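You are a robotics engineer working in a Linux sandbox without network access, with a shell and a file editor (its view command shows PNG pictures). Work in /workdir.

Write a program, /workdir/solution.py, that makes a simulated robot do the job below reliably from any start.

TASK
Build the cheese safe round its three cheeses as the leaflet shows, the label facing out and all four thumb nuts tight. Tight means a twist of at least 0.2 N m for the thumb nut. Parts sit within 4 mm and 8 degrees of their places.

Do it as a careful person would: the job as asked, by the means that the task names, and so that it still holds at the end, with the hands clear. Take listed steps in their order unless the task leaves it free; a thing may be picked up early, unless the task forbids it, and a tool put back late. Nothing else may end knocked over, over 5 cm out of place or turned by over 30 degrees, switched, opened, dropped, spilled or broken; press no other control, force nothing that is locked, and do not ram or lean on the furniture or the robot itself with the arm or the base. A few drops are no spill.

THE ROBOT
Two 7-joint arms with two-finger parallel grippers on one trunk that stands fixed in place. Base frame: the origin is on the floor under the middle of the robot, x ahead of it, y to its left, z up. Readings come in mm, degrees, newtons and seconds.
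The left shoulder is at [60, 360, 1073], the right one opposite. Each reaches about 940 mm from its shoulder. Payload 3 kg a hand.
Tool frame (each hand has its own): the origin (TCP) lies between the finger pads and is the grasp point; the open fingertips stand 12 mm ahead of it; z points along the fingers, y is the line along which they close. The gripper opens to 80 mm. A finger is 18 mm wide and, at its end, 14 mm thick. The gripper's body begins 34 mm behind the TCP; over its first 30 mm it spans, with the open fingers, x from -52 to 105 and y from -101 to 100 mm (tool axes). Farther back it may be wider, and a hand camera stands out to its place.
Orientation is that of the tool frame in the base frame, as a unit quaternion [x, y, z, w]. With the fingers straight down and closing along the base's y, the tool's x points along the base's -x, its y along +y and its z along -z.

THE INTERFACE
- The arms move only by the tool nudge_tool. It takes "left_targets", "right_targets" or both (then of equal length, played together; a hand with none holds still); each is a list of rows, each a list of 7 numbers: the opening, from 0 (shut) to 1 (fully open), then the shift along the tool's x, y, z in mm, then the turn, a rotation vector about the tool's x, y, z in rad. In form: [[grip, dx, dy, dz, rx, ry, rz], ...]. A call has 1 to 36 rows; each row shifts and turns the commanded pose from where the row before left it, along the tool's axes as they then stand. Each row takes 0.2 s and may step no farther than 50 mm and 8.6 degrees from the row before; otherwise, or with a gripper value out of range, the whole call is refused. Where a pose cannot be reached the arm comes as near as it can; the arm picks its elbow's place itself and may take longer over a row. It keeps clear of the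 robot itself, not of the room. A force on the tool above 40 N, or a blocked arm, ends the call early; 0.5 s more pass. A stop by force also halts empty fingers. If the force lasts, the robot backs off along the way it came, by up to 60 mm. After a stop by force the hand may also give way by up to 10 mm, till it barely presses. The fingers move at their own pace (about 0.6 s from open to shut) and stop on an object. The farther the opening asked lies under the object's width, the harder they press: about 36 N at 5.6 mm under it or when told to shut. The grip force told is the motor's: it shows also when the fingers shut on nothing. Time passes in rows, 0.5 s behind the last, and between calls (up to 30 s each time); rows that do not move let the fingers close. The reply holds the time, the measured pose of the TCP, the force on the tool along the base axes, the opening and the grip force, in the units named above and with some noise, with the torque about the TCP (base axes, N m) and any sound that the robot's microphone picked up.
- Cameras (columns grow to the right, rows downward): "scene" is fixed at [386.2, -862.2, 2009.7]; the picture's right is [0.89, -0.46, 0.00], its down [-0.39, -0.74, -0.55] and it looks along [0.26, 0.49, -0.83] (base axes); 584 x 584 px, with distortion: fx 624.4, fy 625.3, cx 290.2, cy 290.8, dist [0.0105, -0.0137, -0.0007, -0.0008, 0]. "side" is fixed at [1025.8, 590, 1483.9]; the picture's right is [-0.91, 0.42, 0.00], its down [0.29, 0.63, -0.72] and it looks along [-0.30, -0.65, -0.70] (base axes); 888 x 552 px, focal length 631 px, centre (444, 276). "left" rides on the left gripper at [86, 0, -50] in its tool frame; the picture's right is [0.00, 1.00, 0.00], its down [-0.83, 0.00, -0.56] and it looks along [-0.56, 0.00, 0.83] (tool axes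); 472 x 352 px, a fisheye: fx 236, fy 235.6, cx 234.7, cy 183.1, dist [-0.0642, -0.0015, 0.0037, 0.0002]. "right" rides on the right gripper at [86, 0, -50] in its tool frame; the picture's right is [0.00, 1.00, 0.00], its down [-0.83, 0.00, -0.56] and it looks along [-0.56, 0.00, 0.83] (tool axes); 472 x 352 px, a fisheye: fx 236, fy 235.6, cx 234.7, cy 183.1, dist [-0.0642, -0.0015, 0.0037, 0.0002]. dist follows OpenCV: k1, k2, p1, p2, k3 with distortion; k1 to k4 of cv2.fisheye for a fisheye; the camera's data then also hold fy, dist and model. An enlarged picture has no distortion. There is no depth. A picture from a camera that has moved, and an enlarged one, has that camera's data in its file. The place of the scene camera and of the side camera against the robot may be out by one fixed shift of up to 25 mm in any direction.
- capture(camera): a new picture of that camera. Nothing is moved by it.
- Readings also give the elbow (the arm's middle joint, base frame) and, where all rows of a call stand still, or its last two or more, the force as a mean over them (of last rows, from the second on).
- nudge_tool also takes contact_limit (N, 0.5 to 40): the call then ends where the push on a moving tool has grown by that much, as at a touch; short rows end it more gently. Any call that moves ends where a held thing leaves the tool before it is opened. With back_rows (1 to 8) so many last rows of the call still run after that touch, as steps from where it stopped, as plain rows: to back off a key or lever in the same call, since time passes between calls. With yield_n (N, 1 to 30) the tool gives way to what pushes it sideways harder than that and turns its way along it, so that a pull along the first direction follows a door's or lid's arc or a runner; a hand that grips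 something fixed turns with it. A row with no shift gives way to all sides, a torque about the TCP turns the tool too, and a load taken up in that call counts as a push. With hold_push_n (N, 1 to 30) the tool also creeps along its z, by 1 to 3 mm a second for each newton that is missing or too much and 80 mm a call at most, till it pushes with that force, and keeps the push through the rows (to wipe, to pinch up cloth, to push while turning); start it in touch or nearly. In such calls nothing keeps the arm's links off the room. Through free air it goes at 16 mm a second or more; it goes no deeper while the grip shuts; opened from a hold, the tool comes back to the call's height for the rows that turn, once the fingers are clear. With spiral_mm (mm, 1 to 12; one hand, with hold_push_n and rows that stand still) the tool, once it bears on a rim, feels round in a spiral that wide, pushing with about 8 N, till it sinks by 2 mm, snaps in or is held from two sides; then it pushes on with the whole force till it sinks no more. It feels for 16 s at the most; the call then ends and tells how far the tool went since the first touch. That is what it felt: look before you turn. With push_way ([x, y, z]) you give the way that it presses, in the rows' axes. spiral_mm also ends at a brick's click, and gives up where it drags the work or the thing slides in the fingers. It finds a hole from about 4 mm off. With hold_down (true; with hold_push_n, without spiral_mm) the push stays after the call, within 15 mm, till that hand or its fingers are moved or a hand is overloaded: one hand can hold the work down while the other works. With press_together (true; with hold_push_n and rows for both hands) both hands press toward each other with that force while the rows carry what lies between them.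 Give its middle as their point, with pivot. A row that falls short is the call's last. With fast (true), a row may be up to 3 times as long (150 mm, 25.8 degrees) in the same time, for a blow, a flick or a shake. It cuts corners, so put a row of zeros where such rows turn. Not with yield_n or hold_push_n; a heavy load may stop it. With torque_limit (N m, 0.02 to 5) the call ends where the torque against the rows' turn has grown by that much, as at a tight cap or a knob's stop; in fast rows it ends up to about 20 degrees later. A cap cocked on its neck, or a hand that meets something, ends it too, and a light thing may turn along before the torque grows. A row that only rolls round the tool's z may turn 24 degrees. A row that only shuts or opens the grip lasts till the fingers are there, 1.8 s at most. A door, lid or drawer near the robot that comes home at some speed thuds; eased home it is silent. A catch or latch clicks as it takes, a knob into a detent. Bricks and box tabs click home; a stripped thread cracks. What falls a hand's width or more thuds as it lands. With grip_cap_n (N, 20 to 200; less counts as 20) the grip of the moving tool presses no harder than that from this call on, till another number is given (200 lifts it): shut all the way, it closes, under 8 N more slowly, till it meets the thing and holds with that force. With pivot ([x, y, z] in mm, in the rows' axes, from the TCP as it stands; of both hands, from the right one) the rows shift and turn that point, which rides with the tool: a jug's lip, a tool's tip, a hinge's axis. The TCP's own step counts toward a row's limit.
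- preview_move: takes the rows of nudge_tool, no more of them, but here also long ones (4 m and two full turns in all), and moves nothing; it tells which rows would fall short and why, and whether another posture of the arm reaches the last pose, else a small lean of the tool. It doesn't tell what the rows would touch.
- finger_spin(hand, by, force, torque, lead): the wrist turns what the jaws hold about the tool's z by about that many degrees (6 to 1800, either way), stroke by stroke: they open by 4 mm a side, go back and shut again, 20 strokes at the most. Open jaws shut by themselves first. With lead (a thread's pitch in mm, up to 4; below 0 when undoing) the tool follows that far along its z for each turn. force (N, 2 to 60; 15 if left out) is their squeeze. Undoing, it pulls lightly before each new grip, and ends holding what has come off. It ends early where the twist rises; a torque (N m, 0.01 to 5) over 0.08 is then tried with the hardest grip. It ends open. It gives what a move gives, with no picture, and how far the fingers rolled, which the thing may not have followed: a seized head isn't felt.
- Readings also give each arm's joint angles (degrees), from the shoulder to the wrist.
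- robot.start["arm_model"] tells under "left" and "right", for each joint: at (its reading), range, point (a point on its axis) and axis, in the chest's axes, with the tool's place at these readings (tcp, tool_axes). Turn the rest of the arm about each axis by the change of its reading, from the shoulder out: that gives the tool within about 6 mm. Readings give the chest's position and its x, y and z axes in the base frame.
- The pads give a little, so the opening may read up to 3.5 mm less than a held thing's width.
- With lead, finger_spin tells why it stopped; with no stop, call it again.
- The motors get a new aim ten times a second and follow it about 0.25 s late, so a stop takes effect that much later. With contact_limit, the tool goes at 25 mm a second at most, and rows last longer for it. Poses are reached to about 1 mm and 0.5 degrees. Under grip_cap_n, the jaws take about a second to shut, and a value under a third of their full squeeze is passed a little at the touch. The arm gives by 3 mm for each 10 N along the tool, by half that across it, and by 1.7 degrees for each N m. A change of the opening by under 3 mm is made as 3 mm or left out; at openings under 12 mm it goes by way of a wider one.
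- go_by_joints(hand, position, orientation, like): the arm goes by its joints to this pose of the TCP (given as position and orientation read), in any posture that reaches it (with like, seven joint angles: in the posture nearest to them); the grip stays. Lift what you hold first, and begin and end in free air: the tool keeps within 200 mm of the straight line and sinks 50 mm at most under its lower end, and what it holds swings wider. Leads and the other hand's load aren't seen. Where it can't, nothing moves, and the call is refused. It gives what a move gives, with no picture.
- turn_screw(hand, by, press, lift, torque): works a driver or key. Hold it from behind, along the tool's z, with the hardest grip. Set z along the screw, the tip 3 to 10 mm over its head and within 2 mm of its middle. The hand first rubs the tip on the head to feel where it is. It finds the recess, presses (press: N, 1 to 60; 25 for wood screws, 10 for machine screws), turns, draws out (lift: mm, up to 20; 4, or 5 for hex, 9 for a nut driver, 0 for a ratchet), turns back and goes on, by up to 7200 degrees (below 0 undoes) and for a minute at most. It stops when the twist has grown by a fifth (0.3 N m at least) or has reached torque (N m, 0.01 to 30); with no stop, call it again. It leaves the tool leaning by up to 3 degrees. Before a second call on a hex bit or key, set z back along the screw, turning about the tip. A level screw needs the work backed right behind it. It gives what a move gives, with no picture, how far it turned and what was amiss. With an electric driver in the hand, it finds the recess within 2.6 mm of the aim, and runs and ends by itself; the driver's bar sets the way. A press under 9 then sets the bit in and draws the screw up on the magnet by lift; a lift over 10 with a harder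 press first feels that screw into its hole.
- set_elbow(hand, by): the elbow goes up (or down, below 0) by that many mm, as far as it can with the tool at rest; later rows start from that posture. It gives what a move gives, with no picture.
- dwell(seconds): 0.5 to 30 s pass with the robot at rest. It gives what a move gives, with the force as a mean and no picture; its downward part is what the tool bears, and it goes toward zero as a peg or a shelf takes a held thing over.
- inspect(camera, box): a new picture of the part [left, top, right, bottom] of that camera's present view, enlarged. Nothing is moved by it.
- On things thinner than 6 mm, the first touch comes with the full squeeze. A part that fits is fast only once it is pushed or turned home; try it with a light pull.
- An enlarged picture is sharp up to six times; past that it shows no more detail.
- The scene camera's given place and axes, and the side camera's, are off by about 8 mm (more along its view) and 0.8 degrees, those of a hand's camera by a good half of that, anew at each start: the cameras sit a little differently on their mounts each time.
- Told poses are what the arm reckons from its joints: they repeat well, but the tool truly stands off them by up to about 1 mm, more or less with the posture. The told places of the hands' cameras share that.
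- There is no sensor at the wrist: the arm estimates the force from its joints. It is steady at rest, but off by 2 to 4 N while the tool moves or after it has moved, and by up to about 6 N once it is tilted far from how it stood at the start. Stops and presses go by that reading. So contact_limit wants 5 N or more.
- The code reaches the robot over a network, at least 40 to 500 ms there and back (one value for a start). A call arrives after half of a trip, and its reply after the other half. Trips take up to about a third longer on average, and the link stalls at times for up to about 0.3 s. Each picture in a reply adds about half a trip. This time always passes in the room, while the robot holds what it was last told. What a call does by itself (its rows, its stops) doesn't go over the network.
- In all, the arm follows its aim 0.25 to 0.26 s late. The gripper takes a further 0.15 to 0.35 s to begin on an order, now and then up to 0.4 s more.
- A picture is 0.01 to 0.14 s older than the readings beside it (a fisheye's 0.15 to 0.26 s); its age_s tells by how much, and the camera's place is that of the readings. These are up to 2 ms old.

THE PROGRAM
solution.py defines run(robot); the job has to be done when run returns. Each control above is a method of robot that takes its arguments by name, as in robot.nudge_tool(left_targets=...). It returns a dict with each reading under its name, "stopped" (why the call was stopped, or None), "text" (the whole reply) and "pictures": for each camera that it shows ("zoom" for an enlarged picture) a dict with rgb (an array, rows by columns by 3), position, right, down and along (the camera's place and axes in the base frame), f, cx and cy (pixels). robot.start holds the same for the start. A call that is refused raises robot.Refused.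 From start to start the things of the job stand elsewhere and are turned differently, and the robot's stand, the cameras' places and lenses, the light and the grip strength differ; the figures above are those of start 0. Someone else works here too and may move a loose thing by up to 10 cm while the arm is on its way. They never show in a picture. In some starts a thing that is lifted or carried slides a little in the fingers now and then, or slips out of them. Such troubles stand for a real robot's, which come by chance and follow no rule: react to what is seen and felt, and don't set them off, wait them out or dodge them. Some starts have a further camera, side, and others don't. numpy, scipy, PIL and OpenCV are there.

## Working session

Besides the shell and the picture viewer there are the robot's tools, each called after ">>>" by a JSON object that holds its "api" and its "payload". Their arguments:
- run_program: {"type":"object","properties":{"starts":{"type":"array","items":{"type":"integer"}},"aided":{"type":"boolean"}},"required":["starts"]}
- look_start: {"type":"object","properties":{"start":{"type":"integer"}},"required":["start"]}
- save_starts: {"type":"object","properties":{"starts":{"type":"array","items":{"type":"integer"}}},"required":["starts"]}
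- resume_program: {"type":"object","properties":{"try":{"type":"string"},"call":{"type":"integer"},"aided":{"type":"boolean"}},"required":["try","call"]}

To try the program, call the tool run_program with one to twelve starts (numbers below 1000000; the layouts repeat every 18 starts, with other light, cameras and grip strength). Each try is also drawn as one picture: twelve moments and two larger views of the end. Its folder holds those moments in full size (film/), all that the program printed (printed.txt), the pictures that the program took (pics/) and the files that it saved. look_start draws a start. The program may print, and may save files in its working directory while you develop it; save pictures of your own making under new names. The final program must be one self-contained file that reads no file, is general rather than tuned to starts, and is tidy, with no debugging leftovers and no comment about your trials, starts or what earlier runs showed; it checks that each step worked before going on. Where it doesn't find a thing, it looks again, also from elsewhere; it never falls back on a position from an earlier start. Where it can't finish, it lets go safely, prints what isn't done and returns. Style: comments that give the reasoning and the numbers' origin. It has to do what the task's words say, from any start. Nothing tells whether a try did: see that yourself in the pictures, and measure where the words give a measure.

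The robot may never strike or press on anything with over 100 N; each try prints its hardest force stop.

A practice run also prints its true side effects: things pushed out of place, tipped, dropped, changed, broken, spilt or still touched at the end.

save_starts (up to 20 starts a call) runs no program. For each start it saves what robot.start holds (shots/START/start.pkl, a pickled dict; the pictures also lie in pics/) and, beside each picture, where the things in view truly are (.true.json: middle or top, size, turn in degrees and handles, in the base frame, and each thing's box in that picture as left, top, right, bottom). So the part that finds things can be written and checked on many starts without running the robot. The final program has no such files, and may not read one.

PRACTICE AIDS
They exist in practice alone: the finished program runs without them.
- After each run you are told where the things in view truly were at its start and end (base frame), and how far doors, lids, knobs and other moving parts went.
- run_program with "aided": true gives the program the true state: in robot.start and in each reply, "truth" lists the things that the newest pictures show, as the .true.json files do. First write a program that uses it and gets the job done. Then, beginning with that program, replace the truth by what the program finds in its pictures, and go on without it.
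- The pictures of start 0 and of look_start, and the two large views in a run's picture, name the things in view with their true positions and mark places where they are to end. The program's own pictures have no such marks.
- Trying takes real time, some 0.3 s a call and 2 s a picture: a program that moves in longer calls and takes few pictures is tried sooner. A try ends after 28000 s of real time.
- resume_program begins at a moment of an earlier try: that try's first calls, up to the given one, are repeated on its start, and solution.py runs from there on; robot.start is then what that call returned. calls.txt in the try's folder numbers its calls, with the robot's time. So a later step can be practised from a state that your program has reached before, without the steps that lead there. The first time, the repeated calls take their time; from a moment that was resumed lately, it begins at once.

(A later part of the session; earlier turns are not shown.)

>>> {"api": "run_program", "payload": {"starts": [59,60,61,62,63,64,65,66,67,68,69,70]}}

```text
start 59: the program ran to its end; ended at 1415 s after 640 calls; force stops 0; side effects: none; picture: runs/022_start59/film.png
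truly, at the start (base frame, mm): cheese safe base middle [812.0, -137.0, 823.0], turned -98.0 degrees; grooved post middle [653.0, 123.0, 805.0], turned -115.0 degrees; grooved post middle [687.0, 187.0, 805.0], turned 81.0 degrees; grooved post middle [738.0, 275.0, 805.0], turned 11.0 degrees; grooved post middle [741.0, 352.0, 805.0], turned -152.0 degrees; slatted rack middle [648.0, -477.0, 754.0], turned -103.0 degrees; goat cheese middle [631.0, -170.0, 763.0], turned -95.0 degrees; ashed cheese middle [624.0, -245.0, 772.0], turned -95.0 degrees; washed cheese middle [638.0, -95.0, 766.0], turned -95.0 degrees; long gauze panel middle [850.0, 229.0, 810.0], turned 25.0 degrees; short gauze panel middle [872.0, 182.0, 810.0], turned 25.0 degrees; short gauze panel middle [894.0, 135.0, 810.0], turned 25.0 degrees; labelled gauze panel middle [918.0, 82.0, 810.0], turned 25.0 degrees; cheese safe roof middle [845.0, -411.0, 757.0], turned -85.0 degrees; thumb nut middle [622.0, -15.0, 749.0], turned -64.0 degrees; thumb nut middle [735.0, 132.0, 749.0], turned -107.0 degrees
truly, at the end (base frame, mm): cheese safe base middle [677.0, -434.0, 823.0], turned -90.0 degrees; grooved post middle [748.0, -530.0, 819.0], turned 90.0 degrees; grooved post middle [748.0, -338.0, 819.0], turned -179.0 degrees; grooved post middle [607.0, -530.0, 819.0], turned 0.0 degrees; grooved post middle [607.0, -338.0, 819.0], turned -90.0 degrees; slatted rack middle [677.0, -435.0, 768.0], turned -90.0 degrees; goat cheese middle [679.0, -383.0, 780.0], turned -90.0 degrees; ashed cheese middle [678.0, -432.0, 789.0], turned -90.0 degrees; washed cheese middle [678.0, -487.0, 783.0], turned -90.0 degrees; long gauze panel middle [748.0, -434.0, 822.0], turned -90.0 degrees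; short gauze panel middle [677.0, -530.0, 822.0], turned 180.0 degrees; short gauze panel middle [677.0, -339.0, 822.0], turned 180.0 degrees; labelled gauze panel middle [601.0, -434.0, 822.0], turned -90.0 degrees; cheese safe roof middle [678.0, -433.0, 901.0], turned -90.0 degrees; thumb nut middle [748.0, -529.0, 903.0], turned 23.0 degrees; thumb nut middle [607.0, -339.0, 903.0], turned -48.0 degrees
0 look round 26; 1 clear the roof out of the way 42; 2 bring the base within reach 0; 3 rack 28; 4 slide the base to the work place 20; 5 goat cheese 24; 6 ashed cheese 27; 7 washed cheese 27; 8 post 1 47; 9 post 2 66; 10 post 3 73; 11 post 4 69; 12 long panel 83; 13 short panel 80; 14 short panel 74; 15 labelled panel 69; 16 roof 36; 17 nut 1 136; 18 nut 2 128; 19 nut 3 160; Starting the step again: the nut isn't where it was.
20 nut 4 189; DONE 1415

start 60: the program ran to its end; ended at 1342 s after 660 calls; force stops 0; side effects: none; picture: runs/022_start60/film.png
truly, at the start (base frame, mm): cheese safe base middle [824.0, -131.0, 823.0], turned -87.0 degrees; grooved post middle [712.0, 135.0, 805.0], turned -74.0 degrees; grooved post middle [691.0, 53.0, 805.0], turned 99.0 degrees; grooved post middle [635.0, 211.0, 805.0], turned -34.0 degrees; grooved post middle [701.0, 199.0, 805.0], turned 171.0 degrees; slatted rack middle [628.0, -454.0, 754.0], turned -93.0 degrees; goat cheese middle [616.0, -191.0, 763.0], turned -85.0 degrees; ashed cheese middle [623.0, -266.0, 772.0], turned -85.0 degrees; washed cheese middle [610.0, -117.0, 766.0], turned -85.0 degrees; long gauze panel middle [817.0, 318.0, 810.0], turned 17.0 degrees; short gauze panel middle [832.0, 269.0, 810.0], turned 17.0 degrees; short gauze panel middle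 [847.0, 219.0, 810.0], turned 17.0 degrees; labelled gauze panel middle [864.0, 164.0, 810.0], turned 17.0 degrees; cheese safe roof middle [813.0, -411.0, 757.0], turned -92.0 degrees; thumb nut middle [610.0, -42.0, 749.0], turned -96.0 degrees; thumb nut middle [604.0, 111.0, 749.0], turned -70.0 degrees
truly, at the end (base frame, mm): cheese safe base middle [679.0, -451.0, 823.0], turned -93.0 degrees; grooved post middle [754.0, -359.0, 819.0], turned 177.0 degrees; grooved post middle [744.0, -550.0, 819.0], turned 86.0 degrees; grooved post middle [614.0, -352.0, 819.0], turned -92.0 degrees; grooved post middle [604.0, -542.0, 819.0], turned -3.0 degrees; slatted rack middle [678.0, -452.0, 768.0], turned -93.0 degrees; goat cheese middle [683.0, -400.0, 780.0], turned -93.0 degrees; ashed cheese middle [679.0, -451.0, 789.0], turned -93.0 degrees; washed cheese middle [677.0, -504.0, 783.0], turned -94.0 degrees; long gauze panel middle [749.0, -455.0, 822.0], turned -93.0 degrees; short gauze panel middle [674.0, -545.0, 822.0], turned 177.0 degrees; short gauze panel middle [684.0, -355.0, 822.0], turned 177.0 degrees; labelled gauze panel middle [604.0, -448.0, 822.0], turned -93.0 degrees; cheese safe roof middle [681.0, -451.0, 901.0], turned -93.0 degrees; thumb nut middle [744.0, -550.0, 903.0], turned -36.0 degrees; thumb nut middle [604.0, -542.0, 903.0], turned 75.0 degrees
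0 look round 24; 1 clear the roof out of the way 36; 2 bring the base within reach 0; 3 rack 24; 4 slide the base to the work place 18; 5 goat cheese 22; 6 ashed cheese 28; 7 washed cheese 32; 8 post 1 40; 9 post 2 62; 10 post 3 67; 11 post 4 59; 12 long panel 68; 13 short panel 73; 14 short panel 66; 15 labelled panel 64; 16 roof 33; 17 nut 1 123; 18 nut 2 202; 19 nut 3 137; 20 nut 4 154; DONE 1342

start 61: the program ran to its end; ended at 1232 s after 640 calls; force stops 0; side effects: none; picture: runs/022_start61/film.png
truly, at the start (base frame, mm): cheese safe base middle [831.0, -126.0, 823.0], turned -101.0 degrees; grooved post middle [713.0, 174.0, 805.0], turned -86.0 degrees; grooved post middle [649.0, 151.0, 805.0], turned 59.0 degrees; grooved post middle [591.0, 162.0, 805.0], turned 6.0 degrees; grooved post middle [643.0, 203.0, 805.0], turned -177.0 degrees; slatted rack middle [643.0, -426.0, 754.0], turned -103.0 degrees; goat cheese middle [638.0, -188.0, 763.0], turned -96.0 degrees; ashed cheese middle [630.0, -262.0, 772.0], turned -96.0 degrees; washed cheese middle [645.0, -113.0, 766.0], turned -96.0 degrees; long gauze panel middle [804.0, 275.0, 810.0], turned 0.0 degrees; short gauze panel middle [804.0, 223.0, 810.0], turned 0.0 degrees; short gauze panel middle [804.0, 171.0, 810.0], turned 0.0 degrees; labelled gauze panel middle [804.0, 114.0, 810.0], turned 0.0 degrees; cheese safe roof middle [837.0, -430.0, 757.0], turned -89.0 degrees; thumb nut middle [585.0, -22.0, 749.0], turned -75.0 degrees; thumb nut middle [595.0, 83.0, 749.0], turned -104.0 degrees
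truly, at the end (base frame, mm): cheese safe base middle [677.0, -447.0, 823.0], turned -92.0 degrees; grooved post middle [604.0, -540.0, 819.0], turned -3.0 degrees; grooved post middle [744.0, -545.0, 819.0], turned 88.0 degrees; grooved post middle [751.0, -355.0, 819.0], turned 178.0 degrees; grooved post middle [611.0, -350.0, 819.0], turned -92.0 degrees; slatted rack middle [676.0, -448.0, 768.0], turned -92.0 degrees; goat cheese middle [680.0, -397.0, 780.0], turned -92.0 degrees; ashed cheese middle [677.0, -447.0, 789.0], turned -92.0 degrees; washed cheese middle [675.0, -500.0, 783.0], turned -92.0 degrees; long gauze panel middle [748.0, -451.0, 822.0], turned -92.0 degrees; short gauze panel middle [675.0, -543.0, 822.0], turned 178.0 degrees; short gauze panel middle [681.0, -352.0, 822.0], turned 178.0 degrees; labelled gauze panel middle [603.0, -444.0, 822.0], turned -92.0 degrees; cheese safe roof middle [678.0, -448.0, 901.0], turned -92.0 degrees; thumb nut middle [743.0, -545.0, 903.0], turned 149.0 degrees; thumb nut middle [610.0, -350.0, 903.0], turned 60.0 degrees
0 look round 21; 1 clear the roof out of the way 35; 2 bring the base within reach 0; 3 rack 28; 4 slide the base to the work place 18; 5 goat cheese 22; 6 ashed cheese 20; 7 washed cheese 22; 8 post 1 47; 9 post 2 45; 10 post 3 70; 11 post 4 63; 12 long panel 65; 13 short panel 65; 14 short panel 66; 15 labelled panel 57; 16 roof 32; 17 nut 1 142; 18 nut 2 138; 19 nut 3 134; 20 nut 4 137; DONE 1232

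start 62: the program ran to its end; ended at 1895 s after 805 calls; force stops 2, the hardest at 44 N; side effects: none; picture: runs/022_start62/film.png
truly, at the start (base frame, mm): cheese safe base middle [827.0, -99.0, 823.0], turned -71.0 degrees; grooved post middle [651.0, 107.0, 805.0], turned -83.0 degrees; grooved post middle [633.0, 183.0, 805.0], turned 66.0 degrees; grooved post middle [627.0, 242.0, 805.0], turned 12.0 degrees; grooved post middle [674.0, 325.0, 805.0], turned 151.0 degrees; slatted rack middle [655.0, -430.0, 754.0], turned -90.0 degrees; goat cheese middle [637.0, -212.0, 763.0], turned -86.0 degrees; ashed cheese middle [642.0, -287.0, 772.0], turned -86.0 degrees; washed cheese middle [632.0, -137.0, 766.0], turned -86.0 degrees; long gauze panel middle [855.0, 282.0, 810.0], turned -24.0 degrees; short gauze panel middle [834.0, 234.0, 810.0], turned -24.0 degrees; short gauze panel middle [812.0, 187.0, 810.0], turned -24.0 degrees; labelled gauze panel middle [789.0, 134.0, 810.0], turned -24.0 degrees; cheese safe roof middle [819.0, -386.0, 757.0], turned -86.0 degrees; thumb nut middle [593.0, -20.0, 749.0], turned -83.0 degrees; thumb nut middle [597.0, 92.0, 749.0], turned -93.0 degrees
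truly, at the end (base frame, mm): cheese safe base middle [797.0, -247.0, 833.0], turned -2.0 degrees; grooved post middle [894.0, -181.0, 819.0], turned 177.0 degrees; grooved post middle [704.0, -175.0, 819.0], turned -92.0 degrees; grooved post middle [888.0, -320.0, 838.0], turned 87.0 degrees; grooved post middle [698.0, -313.0, 838.0], turned -2.0 degrees; slatted rack middle [796.0, -253.0, 778.0], turned -2.0 degrees; goat cheese middle [760.0, -230.0, 788.0], turned -84.0 degrees; ashed cheese middle [768.0, -282.0, 803.0], turned 8.0 degrees; washed cheese middle [829.0, -257.0, 793.0], turned -4.0 degrees; long gauze panel middle [800.0, -177.0, 822.0], turned -2.0 degrees; short gauze panel middle [701.0, -243.0, 831.0], turned -92.0 degrees; short gauze panel middle [891.0, -250.0, 831.0], turned -92.0 degrees; labelled gauze panel middle [793.0, -321.0, 841.0], turned -2.0 degrees; cheese safe roof middle [796.0, -235.0, 910.0], turned -2.0 degrees; thumb nut middle [572.0, -43.0, 757.0], turned -100.0 degrees; thumb nut middle [800.0, -291.0, 749.0], turned -93.0 degrees
0 look round 26; 1 clear the roof out of the way 41; 2 bring the base within reach 21; 3 rack 31; 4 slide the base to the work place 19; 5 goat cheese 24; 6 ashed cheese 30; 7 washed cheese 27; 8 post 1 49; Starting the step again: stopped in row 2 (right hand): the held thing left the tool; the commanded pose is now the measured one.
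9 post 2 110; Starting the step again: stopped in row 11 (right hand): the held thing left the tool; the commanded pose is now the measured one.
10 post 3 120; Starting the step again: stopped in row 18 (left hand): the held thing left the tool; the commanded pose is now the measured one.
11 post 4 110; 12 long panel 74; Starting the step again: the base isn't where it was.
Starting the step again: the short panel doesn't stand as it should.
13 short panel 587; 14 short panel 77; 15 labelled panel 66; 16 roof 34; Starting the step again: the nut doesn't go onto its rod.
Starting the step again: the base isn't where it was.
Starting the step again: stopped in row 14 (right hand): the held thing left the tool; the commanded pose is now the measured one.
Starting the step again: stopped in row 19 (right hand): the force on the tool passed its limit at 44 N (the readings are from after the stop); the commanded pose is now the measured one.
Starting the step again: stopped in row 19 (right hand): the held thing left the tool; the commanded pose is now the measured one.

FAILED nut 1 Failure('the roof is not to be found')

start 63: the program ran to its end; ended at 1385 s after 697 calls; force stops 0; side effects: none; picture: runs/022_start63/film.png
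truly, at the start (base frame, mm): cheese safe base middle [810.0, -119.0, 823.0], turned -98.0 degrees; grooved post middle [618.0, 139.0, 805.0], turned -91.0 degrees; grooved post middle [673.0, 153.0, 805.0], turned 86.0 degrees; grooved post middle [727.0, 292.0, 805.0], turned 28.0 degrees; grooved post middle [641.0, 232.0, 805.0], turned 156.0 degrees; slatted rack middle [643.0, -438.0, 754.0], turned -88.0 degrees; goat cheese middle [640.0, -212.0, 763.0], turned -91.0 degrees; ashed cheese middle [639.0, -287.0, 772.0], turned -91.0 degrees; washed cheese middle [642.0, -137.0, 766.0], turned -91.0 degrees; long gauze panel middle [822.0, 243.0, 810.0], turned 6.0 degrees; short gauze panel middle [828.0, 192.0, 810.0], turned 6.0 degrees; short gauze panel middle [833.0, 140.0, 810.0], turned 6.0 degrees; labelled gauze panel middle [839.0, 83.0, 810.0], turned 6.0 degrees; cheese safe roof middle [827.0, -438.0, 757.0], turned -91.0 degrees; thumb nut middle [626.0, -8.0, 749.0], turned -108.0 degrees; thumb nut middle [613.0, 90.0, 749.0], turned -89.0 degrees
truly, at the end (base frame, mm): cheese safe base middle [674.0, -460.0, 823.0], turned -95.0 degrees; grooved post middle [735.0, -561.0, 819.0], turned 85.0 degrees; grooved post middle [751.0, -371.0, 819.0], turned 174.0 degrees; grooved post middle [612.0, -360.0, 819.0], turned -95.0 degrees; grooved post middle [595.0, -549.0, 819.0], turned -5.0 degrees; slatted rack middle [673.0, -461.0, 768.0], turned -95.0 degrees; goat cheese middle [678.0, -409.0, 780.0], turned -95.0 degrees; ashed cheese middle [675.0, -459.0, 789.0], turned -95.0 degrees; washed cheese middle [670.0, -514.0, 783.0], turned -95.0 degrees; long gauze panel middle [743.0, -465.0, 822.0], turned -95.0 degrees; short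 gauze panel middle [665.0, -555.0, 822.0], turned 175.0 degrees; short gauze panel middle [681.0, -365.0, 822.0], turned 175.0 degrees; labelled gauze panel middle [597.0, -454.0, 822.0], turned -95.0 degrees; cheese safe roof middle [675.0, -461.0, 901.0], turned -95.0 degrees; thumb nut middle [751.0, -371.0, 903.0], turned 71.0 degrees; thumb nut middle [612.0, -359.0, 903.0], turned 0.0 degrees
0 look round 24; 1 clear the roof out of the way 38; 2 bring the base within reach 0; 3 rack 24; 4 slide the base to the work place 18; 5 goat cheese 22; 6 ashed cheese 21; 7 washed cheese 24; Starting the step again: stopped in row 17 (right hand): the held thing left the tool; the commanded pose is now the measured one.
8 post 1 92; 9 post 2 71; 10 post 3 85; 11 post 4 60; 12 long panel 67; 13 short panel 72; Starting the step again: the short panel hangs askew in the fingers.
14 short panel 123; 15 labelled panel 64; 16 roof 31; 17 nut 1 126; 18 nut 2 128; 19 nut 3 170; 20 nut 4 117; DONE 1385

start 64: the program ran to its end; ended at 1185 s after 485 calls; force stops 0; side effects: safe side on the floor; picture: runs/022_start64/film.png
truly, at the start (base frame, mm): cheese safe base middle [840.0, -112.0, 823.0], turned -103.0 degrees; grooved post middle [600.0, 92.0, 805.0], turned -84.0 degrees; grooved post middle [658.0, 126.0, 805.0], turned 111.0 degrees; grooved post middle [629.0, 209.0, 805.0], turned -32.0 degrees; grooved post middle [581.0, 312.0, 805.0], turned 175.0 degrees; slatted rack middle [630.0, -471.0, 754.0], turned -102.0 degrees; goat cheese middle [650.0, -181.0, 763.0], turned -87.0 degrees; ashed cheese middle [654.0, -256.0, 772.0], turned -87.0 degrees; washed cheese middle [646.0, -106.0, 766.0], turned -87.0 degrees; long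 gauze panel middle [809.0, 296.0, 810.0], turned -1.0 degrees; short gauze panel middle [808.0, 244.0, 810.0], turned -1.0 degrees; short gauze panel middle [808.0, 192.0, 810.0], turned -1.0 degrees; labelled gauze panel middle [807.0, 134.0, 810.0], turned -1.0 degrees; cheese safe roof middle [825.0, -435.0, 757.0], turned -98.0 degrees; thumb nut middle [735.0, 80.0, 749.0], turned -73.0 degrees; thumb nut middle [593.0, 14.0, 749.0], turned -59.0 degrees
truly, at the end (base frame, mm): cheese safe base middle [672.0, -441.0, 823.0], turned -89.0 degrees; grooved post middle [744.0, -534.0, 819.0], turned 89.0 degrees; grooved post middle [741.0, -344.0, 819.0], turned -179.0 degrees; grooved post middle [604.0, -538.0, 819.0], turned 2.0 degrees; grooved post middle [601.0, -347.0, 819.0], turned -89.0 degrees; slatted rack middle [671.0, -442.0, 768.0], turned -89.0 degrees; goat cheese middle [671.0, -389.0, 780.0], turned -84.0 degrees; ashed cheese middle [673.0, -440.0, 789.0], turned -89.0 degrees; washed cheese middle [673.0, -494.0, 783.0], turned -89.0 degrees; long gauze panel middle [743.0, -438.0, 822.0], turned -89.0 degrees; short gauze panel middle [-153.0, -608.0, 62.0], turned -175.0 degrees; short gauze panel middle [674.0, -536.0, 822.0], turned 2.0 degrees; labelled gauze panel middle [926.0, -536.0, 809.0], turned 32.0 degrees; cheese safe roof middle [679.0, -691.0, 757.0], turned -180.0 degrees; thumb nut middle [874.0, -572.0, 749.0], turned -163.0 degrees; thumb nut middle [593.0, 14.0, 749.0], turned -59.0 degrees
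0 look round 25; 1 clear the roof out of the way 38; 2 bring the base within reach 0; 3 rack 35; 4 slide the base to the work place 20; 5 goat cheese 27; 6 ashed cheese 23; 7 washed cheese 27; 8 post 1 47; 9 post 2 44; 10 post 3 62; 11 post 4 72; 12 long panel 83; Starting the step again: stopped in row 12 (left hand): the held thing left the tool; the commanded pose is now the measured one.
Starting the step again: stopped in row 36 (right hand): the held thing left the tool; the commanded pose is now the measured one.
13 short panel 482; Starting the step again: the short panel isn't where it was.

FAILED short panel Failure('the short panel is not to be found')

start 65: the program ran to its end; ended at 1221 s after 625 calls; force stops 0; side effects: none; picture: runs/022_start65/film.png
truly, at the start (base frame, mm): cheese safe base middle [844.0, -112.0, 823.0], turned -99.0 degrees; grooved post middle [623.0, 128.0, 805.0], turned -59.0 degrees; grooved post middle [616.0, 184.0, 805.0], turned 120.0 degrees; grooved post middle [668.0, 234.0, 805.0], turned 31.0 degrees; grooved post middle [700.0, 347.0, 805.0], turned -164.0 degrees; slatted rack middle [649.0, -458.0, 754.0], turned -89.0 degrees; goat cheese middle [621.0, -176.0, 763.0], turned -95.0 degrees; ashed cheese middle [615.0, -251.0, 772.0], turned -95.0 degrees; washed cheese middle [627.0, -102.0, 766.0], turned -95.0 degrees; long gauze panel middle [871.0, 248.0, 810.0], turned -37.0 degrees; short gauze panel middle [840.0, 207.0, 810.0], turned -37.0 degrees; short gauze panel middle [809.0, 165.0, 810.0], turned -37.0 degrees; labelled gauze panel middle [774.0, 120.0, 810.0], turned -37.0 degrees; cheese safe roof middle [843.0, -446.0, 757.0], turned -96.0 degrees; thumb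 nut middle [588.0, -7.0, 749.0], turned -91.0 degrees; thumb nut middle [620.0, 47.0, 749.0], turned -69.0 degrees
truly, at the end (base frame, mm): cheese safe base middle [678.0, -437.0, 823.0], turned -97.0 degrees; grooved post middle [737.0, -540.0, 819.0], turned 82.0 degrees; grooved post middle [760.0, -351.0, 819.0], turned 175.0 degrees; grooved post middle [598.0, -524.0, 819.0], turned -7.0 degrees; grooved post middle [620.0, -334.0, 819.0], turned -94.0 degrees; slatted rack middle [677.0, -438.0, 768.0], turned -97.0 degrees; goat cheese middle [684.0, -386.0, 780.0], turned -97.0 degrees; ashed cheese middle [680.0, -436.0, 789.0], turned -97.0 degrees; washed cheese middle [673.0, -489.0, 783.0], turned -97.0 degrees; long gauze panel middle [749.0, -445.0, 822.0], turned -97.0 degrees; short gauze panel middle [690.0, -343.0, 822.0], turned 173.0 degrees; short gauze panel middle [668.0, -532.0, 822.0], turned 173.0 degrees; labelled gauze panel middle [604.0, -428.0, 822.0], turned -97.0 degrees; cheese safe roof middle [680.0, -438.0, 901.0], turned -97.0 degrees; thumb nut middle [759.0, -351.0, 903.0], turned 89.0 degrees; thumb nut middle [598.0, -523.0, 903.0], turned 76.0 degrees
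0 look round 21; 1 clear the roof out of the way 33; 2 bring the base within reach 0; 3 rack 22; 4 slide the base to the work place 16; 5 goat cheese 20; 6 ashed cheese 23; 7 washed cheese 22; 8 post 1 43; 9 post 2 39; 10 post 3 58; 11 post 4 63; 12 long panel 66; 13 short panel 67; 14 short panel 61; 15 labelled panel 64; 16 roof 29; Starting the step again: the nut isn't between the fingers.
17 nut 1 195; 18 nut 2 119; 19 nut 3 135; 20 nut 4 117; DONE 1221

start 66: the program ran to its end; ended at 1399 s after 626 calls; force stops 0; side effects: none; picture: runs/022_start66/film.png
truly, at the start (base frame, mm): cheese safe base middle [827.0, -116.0, 823.0], turned -80.0 degrees; grooved post middle [692.0, 130.0, 805.0], turned -106.0 degrees; grooved post middle [645.0, 185.0, 805.0], turned 78.0 degrees; grooved post middle [603.0, 247.0, 805.0], turned -17.0 degrees; grooved post middle [668.0, 281.0, 805.0], turned 180.0 degrees; slatted rack middle [638.0, -461.0, 754.0], turned -96.0 degrees; goat cheese middle [618.0, -194.0, 763.0], turned -92.0 degrees; ashed cheese middle [616.0, -269.0, 772.0], turned -92.0 degrees; washed cheese middle [621.0, -119.0, 766.0], turned -92.0 degrees; long gauze panel middle [785.0, 218.0, 810.0], turned 2.0 degrees; short gauze panel middle [787.0, 167.0, 810.0], turned 2.0 degrees; short gauze panel middle [789.0, 115.0, 810.0], turned 2.0 degrees; labelled gauze panel middle [791.0, 57.0, 810.0], turned 2.0 degrees; cheese safe roof middle [859.0, -415.0, 757.0], turned -97.0 degrees; thumb nut middle [615.0, -9.0, 749.0], turned -99.0 degrees; thumb nut middle [621.0, 130.0, 749.0], turned -96.0 degrees
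truly, at the end (base frame, mm): cheese safe base middle [672.0, -447.0, 823.0], turned -91.0 degrees; grooved post middle [741.0, -543.0, 819.0], turned 87.0 degrees; grooved post middle [744.0, -352.0, 819.0], turned 179.0 degrees; grooved post middle [600.0, -542.0, 819.0], turned -1.0 degrees; grooved post middle [603.0, -351.0, 819.0], turned -92.0 degrees; slatted rack middle [671.0, -448.0, 768.0], turned -91.0 degrees; goat cheese middle [674.0, -396.0, 780.0], turned -91.0 degrees; ashed cheese middle [673.0, -446.0, 789.0], turned -91.0 degrees; washed cheese middle [672.0, -500.0, 783.0], turned -92.0 degrees; long gauze panel middle [743.0, -448.0, 822.0], turned -91.0 degrees; short gauze panel middle [671.0, -542.0, 822.0], turned 180.0 degrees; short gauze panel middle [674.0, -351.0, 822.0], turned 180.0 degrees; labelled gauze panel middle [596.0, -446.0, 822.0], turned -91.0 degrees; cheese safe roof middle [672.0, -447.0, 901.0], turned -90.0 degrees; thumb nut middle [741.0, -543.0, 903.0], turned 30.0 degrees; thumb nut middle [604.0, -351.0, 903.0], turned -12.0 degrees
0 look round 25; 1 clear the roof out of the way 40; 2 bring the base within reach 20; 3 rack 30; 4 slide the base to the work place 19; 5 goat cheese 28; 6 ashed cheese 25; 7 washed cheese 27; 8 post 1 71; 9 post 2 65; 10 post 3 68; 11 post 4 64; 12 long panel 82; 13 short panel 78; 14 short panel 72; 15 labelled panel 70; 16 roof 36; 17 nut 1 129; 18 nut 2 139; Starting the step again: the nut isn't where it was.
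19 nut 3 179; 20 nut 4 124; DONE 1399

start 67: the program ran to its end; ended at 1731 s after 816 calls; force stops 0; side effects: none; picture: runs/022_start67/film.png
truly, at the start (base frame, mm): cheese safe base middle [836.0, -78.0, 823.0], turned -96.0 degrees; grooved post middle [632.0, 123.0, 805.0], turned -81.0 degrees; grooved post middle [622.0, 169.0, 805.0], turned 104.0 degrees; grooved post middle [625.0, 239.0, 805.0], turned -4.0 degrees; grooved post middle [672.0, 317.0, 805.0], turned 176.0 degrees; slatted rack middle [659.0, -440.0, 754.0], turned -97.0 degrees; goat cheese middle [623.0, -211.0, 763.0], turned -92.0 degrees; ashed cheese middle [621.0, -286.0, 772.0], turned -92.0 degrees; washed cheese middle [625.0, -136.0, 766.0], turned -92.0 degrees; long gauze panel middle [793.0, 323.0, 810.0], turned 8.0 degrees; short gauze panel middle [800.0, 272.0, 810.0], turned 8.0 degrees; short gauze panel middle [807.0, 220.0, 810.0], turned 8.0 degrees; labelled gauze panel middle [814.0, 163.0, 810.0], turned 8.0 degrees; cheese safe roof middle [876.0, -413.0, 757.0], turned -90.0 degrees; thumb nut middle [598.0, -14.0, 749.0], turned -105.0 degrees; thumb nut middle [610.0, 56.0, 749.0], turned -120.0 degrees
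truly, at the end (base frame, mm): cheese safe base middle [669.0, -455.0, 823.0], turned -93.0 degrees; grooved post middle [734.0, -555.0, 819.0], turned 87.0 degrees; grooved post middle [745.0, -365.0, 819.0], turned 179.0 degrees; grooved post middle [595.0, -547.0, 819.0], turned -3.0 degrees; grooved post middle [604.0, -357.0, 819.0], turned -92.0 degrees; slatted rack middle [668.0, -456.0, 768.0], turned -93.0 degrees; goat cheese middle [673.0, -405.0, 780.0], turned -93.0 degrees; ashed cheese middle [669.0, -454.0, 789.0], turned -93.0 degrees; washed cheese middle [667.0, -509.0, 783.0], turned -93.0 degrees; long gauze panel middle [740.0, -459.0, 822.0], turned -93.0 degrees; short gauze panel middle [665.0, -552.0, 822.0], turned 177.0 degrees; short gauze panel middle [674.0, -361.0, 822.0], turned -3.0 degrees; labelled gauze panel middle [594.0, -453.0, 822.0], turned -93.0 degrees; cheese safe roof middle [669.0, -455.0, 901.0], turned -93.0 degrees; thumb nut middle [595.0, -547.0, 903.0], turned 50.0 degrees; thumb nut middle [734.0, -554.0, 903.0], turned -23.0 degrees
0 look round 22; 1 clear the roof out of the way 40; 2 bring the base within reach 17; 3 rack 32; 4 slide the base to the work place 19; 5 goat cheese 24; 6 ashed cheese 29; 7 washed cheese 29; 8 post 1 45; 9 post 2 42; Starting the step again: stopped in row 8 (right hand): the held thing left the tool; the commanded pose is now the measured one.
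10 post 3 113; 11 post 4 68; 12 long panel 77; 13 short panel 73; Starting the step again: stopped in row 14 (right hand): the held thing left the tool; the commanded pose is now the measured one.
14 short panel 373; 15 labelled panel 68; 16 roof 31; Starting the step again: stopped in row 12 (right hand): the held thing left the tool; the commanded pose is now the measured one.
17 nut 1 160; 18 nut 2 118; 19 nut 3 124; Starting the step again: stopped in row 16 (right hand): the held thing left the tool; the commanded pose is now the measured one.
20 nut 4 220; DONE 1731

start 68: the program ran to its end; ended at 1431 s after 626 calls; force stops 0; side effects: none; picture: runs/022_start68/film.png
truly, at the start (base frame, mm): cheese safe base middle [820.0, -143.0, 823.0], turned -92.0 degrees; grooved post middle [666.0, 130.0, 805.0], turned -95.0 degrees; grooved post middle [664.0, 189.0, 805.0], turned 103.0 degrees; grooved post middle [612.0, 206.0, 805.0], turned -11.0 degrees; grooved post middle [661.0, 259.0, 805.0], turned -165.0 degrees; slatted rack middle [640.0, -443.0, 754.0], turned -98.0 degrees; goat cheese middle [642.0, -210.0, 763.0], turned -91.0 degrees; ashed cheese middle [641.0, -285.0, 772.0], turned -91.0 degrees; washed cheese middle [643.0, -135.0, 766.0], turned -91.0 degrees; long gauze panel middle [768.0, 189.0, 810.0], turned 35.0 degrees; short gauze panel middle [799.0, 147.0, 810.0], turned 35.0 degrees; short gauze panel middle [829.0, 104.0, 810.0], turned 35.0 degrees; labelled gauze panel middle [862.0, 57.0, 810.0], turned 35.0 degrees; cheese safe roof middle [819.0, -413.0, 757.0], turned -86.0 degrees; thumb nut middle [589.0, -9.0, 749.0], turned -83.0 degrees; thumb nut middle [596.0, 105.0, 749.0],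 turned -124.0 degrees
truly, at the end (base frame, mm): cheese safe base middle [671.0, -461.0, 823.0], turned -94.0 degrees; grooved post middle [735.0, -561.0, 819.0], turned 86.0 degrees; grooved post middle [594.0, -552.0, 819.0], turned -4.0 degrees; grooved post middle [747.0, -371.0, 819.0], turned 175.0 degrees; grooved post middle [607.0, -361.0, 819.0], turned -94.0 degrees; slatted rack middle [670.0, -462.0, 768.0], turned -94.0 degrees; goat cheese middle [676.0, -410.0, 780.0], turned -94.0 degrees; ashed cheese middle [672.0, -460.0, 789.0], turned -94.0 degrees; washed cheese middle [668.0, -514.0, 783.0], turned -94.0 degrees; long gauze panel middle [741.0, -467.0, 822.0], turned -94.0 degrees; short gauze panel middle [664.0, -556.0, 822.0], turned 176.0 degrees; short gauze panel middle [676.0, -365.0, 822.0], turned 176.0 degrees; labelled gauze panel middle [595.0, -457.0, 822.0], turned -94.0 degrees; cheese safe roof middle [670.0, -460.0, 901.0], turned -94.0 degrees; thumb nut middle [735.0, -561.0, 903.0], turned 49.0 degrees; thumb nut middle [608.0, -362.0, 903.0], turned -38.0 degrees
0 look round 34; Starting the step again: the roof isn't where it was.
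1 clear the roof out of the way 74; 2 bring the base within reach 0; 3 rack 29; 4 slide the base to the work place 20; 5 goat cheese 29; 6 ashed cheese 27; 7 washed cheese 30; 8 post 1 45; 9 post 2 53; 10 post 3 66; 11 post 4 69; 12 long panel 80; 13 short panel 78; 14 short panel 74; 15 labelled panel 72; 16 roof 36; 17 nut 1 136; 18 nut 2 146; 19 nut 3 200; 20 nut 4 124; DONE 1431

start 69: the program ran to its end; ended at 2163 s after 866 calls; force stops 0; side effects: none; picture: runs/022_start69/film.png
truly, at the start (base frame, mm): cheese safe base middle [837.0, -112.0, 823.0], turned -75.0 degrees; grooved post middle [676.0, 63.0, 805.0], turned -108.0 degrees; grooved post middle [622.0, 140.0, 805.0], turned 91.0 degrees; grooved post middle [597.0, 214.0, 805.0], turned -22.0 degrees; grooved post middle [596.0, 272.0, 805.0], turned -176.0 degrees; slatted rack middle [642.0, -468.0, 754.0], turned -75.0 degrees; goat cheese middle [626.0, -170.0, 763.0], turned -91.0 degrees; ashed cheese middle [625.0, -245.0, 772.0], turned -91.0 degrees; washed cheese middle [627.0, -95.0, 766.0], turned -91.0 degrees; long gauze panel middle [858.0, 298.0, 810.0], turned -23.0 degrees; short gauze panel middle [838.0, 250.0, 810.0], turned -23.0 degrees; short gauze panel middle [818.0, 202.0, 810.0], turned -23.0 degrees; labelled gauze panel middle [795.0, 149.0, 810.0], turned -23.0 degrees; cheese safe roof middle [854.0, -431.0, 757.0], turned -86.0 degrees; thumb nut middle [627.0, -3.0, 749.0], turned -82.0 degrees; thumb nut middle [728.0, 61.0, 749.0], turned -65.0 degrees
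truly, at the end (base frame, mm): cheese safe base middle [680.0, -425.0, 823.0], turned -91.0 degrees; grooved post middle [748.0, -521.0, 819.0], turned 89.0 degrees; grooved post middle [752.0, -330.0, 819.0], turned 177.0 degrees; grooved post middle [608.0, -519.0, 819.0], turned -1.0 degrees; grooved post middle [611.0, -328.0, 819.0], turned -91.0 degrees; slatted rack middle [679.0, -424.0, 768.0], turned -91.0 degrees; goat cheese middle [680.0, -374.0, 780.0], turned -91.0 degrees; ashed cheese middle [681.0, -426.0, 789.0], turned -91.0 degrees; washed cheese middle [679.0, -479.0, 783.0], turned -91.0 degrees; long gauze panel middle [749.0, -425.0, 822.0], turned -91.0 degrees; short gauze panel middle [681.0, -329.0, 822.0], turned 179.0 degrees; short gauze panel middle [678.0, -520.0, 822.0], turned 179.0 degrees; labelled gauze panel middle [603.0, -424.0, 822.0], turned -91.0 degrees; cheese safe roof middle [680.0, -424.0, 901.0], turned -91.0 degrees; thumb nut middle [752.0, -331.0, 903.0], turned 18.0 degrees; thumb nut middle [609.0, -519.0, 903.0], turned -17.0 degrees
0 look round 27; 1 clear the roof out of the way 40; 2 bring the base within reach 20; 3 rack 33; 4 slide the base to the work place 20; 5 goat cheese 26; 6 ashed cheese 27; 7 washed cheese 32; 8 post 1 46; Starting the step again: the post has left the fingers.
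9 post 2 100; 10 post 3 41; 11 post 4 68; Starting the step again: stopped in row 19 (left hand): the held thing left the tool; the commanded pose is now the measured one.
12 long panel 319; 13 short panel 85; Starting the step again: stopped in row 7 (right hand): the held thing left the tool; the commanded pose is now the measured one.
14 short panel 557; 15 labelled panel 74; 16 roof 36; 17 nut 1 124; 18 nut 2 124; 19 nut 3 157; 20 nut 4 196; DONE 2162

start 70: the program ran to its end; ended at 1588 s after 690 calls; force stops 0; side effects: none; picture: runs/022_start70/film.png
truly, at the start (base frame, mm): cheese safe base middle [804.0, -59.0, 823.0], turned -94.0 degrees; grooved post middle [667.0, 111.0, 805.0], turned -108.0 degrees; grooved post middle [589.0, 186.0, 805.0], turned 92.0 degrees; grooved post middle [631.0, 231.0, 805.0], turned 9.0 degrees; grooved post middle [728.0, 277.0, 805.0], turned 179.0 degrees; slatted rack middle [695.0, -462.0, 754.0], turned -89.0 degrees; goat cheese middle [625.0, -179.0, 763.0], turned -87.0 degrees; ashed cheese middle [628.0, -254.0, 772.0], turned -87.0 degrees; washed cheese middle [621.0, -104.0, 766.0], turned -87.0 degrees; long gauze panel middle [889.0, 317.0, 810.0], turned -23.0 degrees; short gauze panel middle [869.0, 269.0, 810.0], turned -23.0 degrees; short gauze panel middle [848.0, 221.0, 810.0], turned -23.0 degrees; labelled gauze panel middle [826.0, 168.0, 810.0], turned -23.0 degrees; cheese safe roof middle [859.0, -368.0, 757.0], turned -95.0 degrees; thumb nut middle [609.0, -15.0, 749.0], turned -71.0 degrees; thumb nut middle [614.0, 90.0, 749.0], turned -61.0 degrees
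truly, at the end (base frame, mm): cheese safe base middle [678.0, -440.0, 823.0], turned -91.0 degrees; grooved post middle [746.0, -537.0, 819.0], turned 88.0 degrees; grooved post middle [750.0, -346.0, 819.0], turned 178.0 degrees; grooved post middle [605.0, -534.0, 819.0], turned -1.0 degrees; grooved post middle [610.0, -342.0, 819.0], turned -91.0 degrees; slatted rack middle [677.0, -441.0, 768.0], turned -91.0 degrees; goat cheese middle [680.0, -389.0, 780.0], turned -91.0 degrees; ashed cheese middle [679.0, -442.0, 789.0], turned -91.0 degrees; washed cheese middle [678.0, -494.0, 783.0], turned -91.0 degrees; long gauze panel middle [748.0, -442.0, 822.0], turned -91.0 degrees; short gauze panel middle [679.0, -344.0, 822.0], turned 178.0 degrees; short gauze panel middle [675.0, -536.0, 822.0], turned 179.0 degrees; labelled gauze panel middle [602.0, -439.0, 822.0], turned -91.0 degrees; cheese safe roof middle [678.0, -439.0, 901.0], turned -91.0 degrees; thumb nut middle [750.0, -346.0, 903.0], turned 32.0 degrees; thumb nut middle [610.0, -343.0, 903.0], turned 23.0 degrees
0 look round 25; Starting the step again: the roof isn't where it was.
1 clear the roof out of the way 75; 2 bring the base within reach 0; 3 rack 29; 4 slide the base to the work place 18; 5 goat cheese 24; 6 ashed cheese 34; 7 washed cheese 27; 8 post 1 46; 9 post 2 45; 10 post 3 64; 11 post 4 65; 12 long panel 74; Starting the step again: the base isn't where it was.
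13 short panel 133; 14 short panel 73; 15 labelled panel 68; Starting the step again: the base isn't where it was.
16 roof 192; 17 nut 1 121; 18 nut 2 136; 19 nut 3 138; 20 nut 4 194; DONE 1588
```

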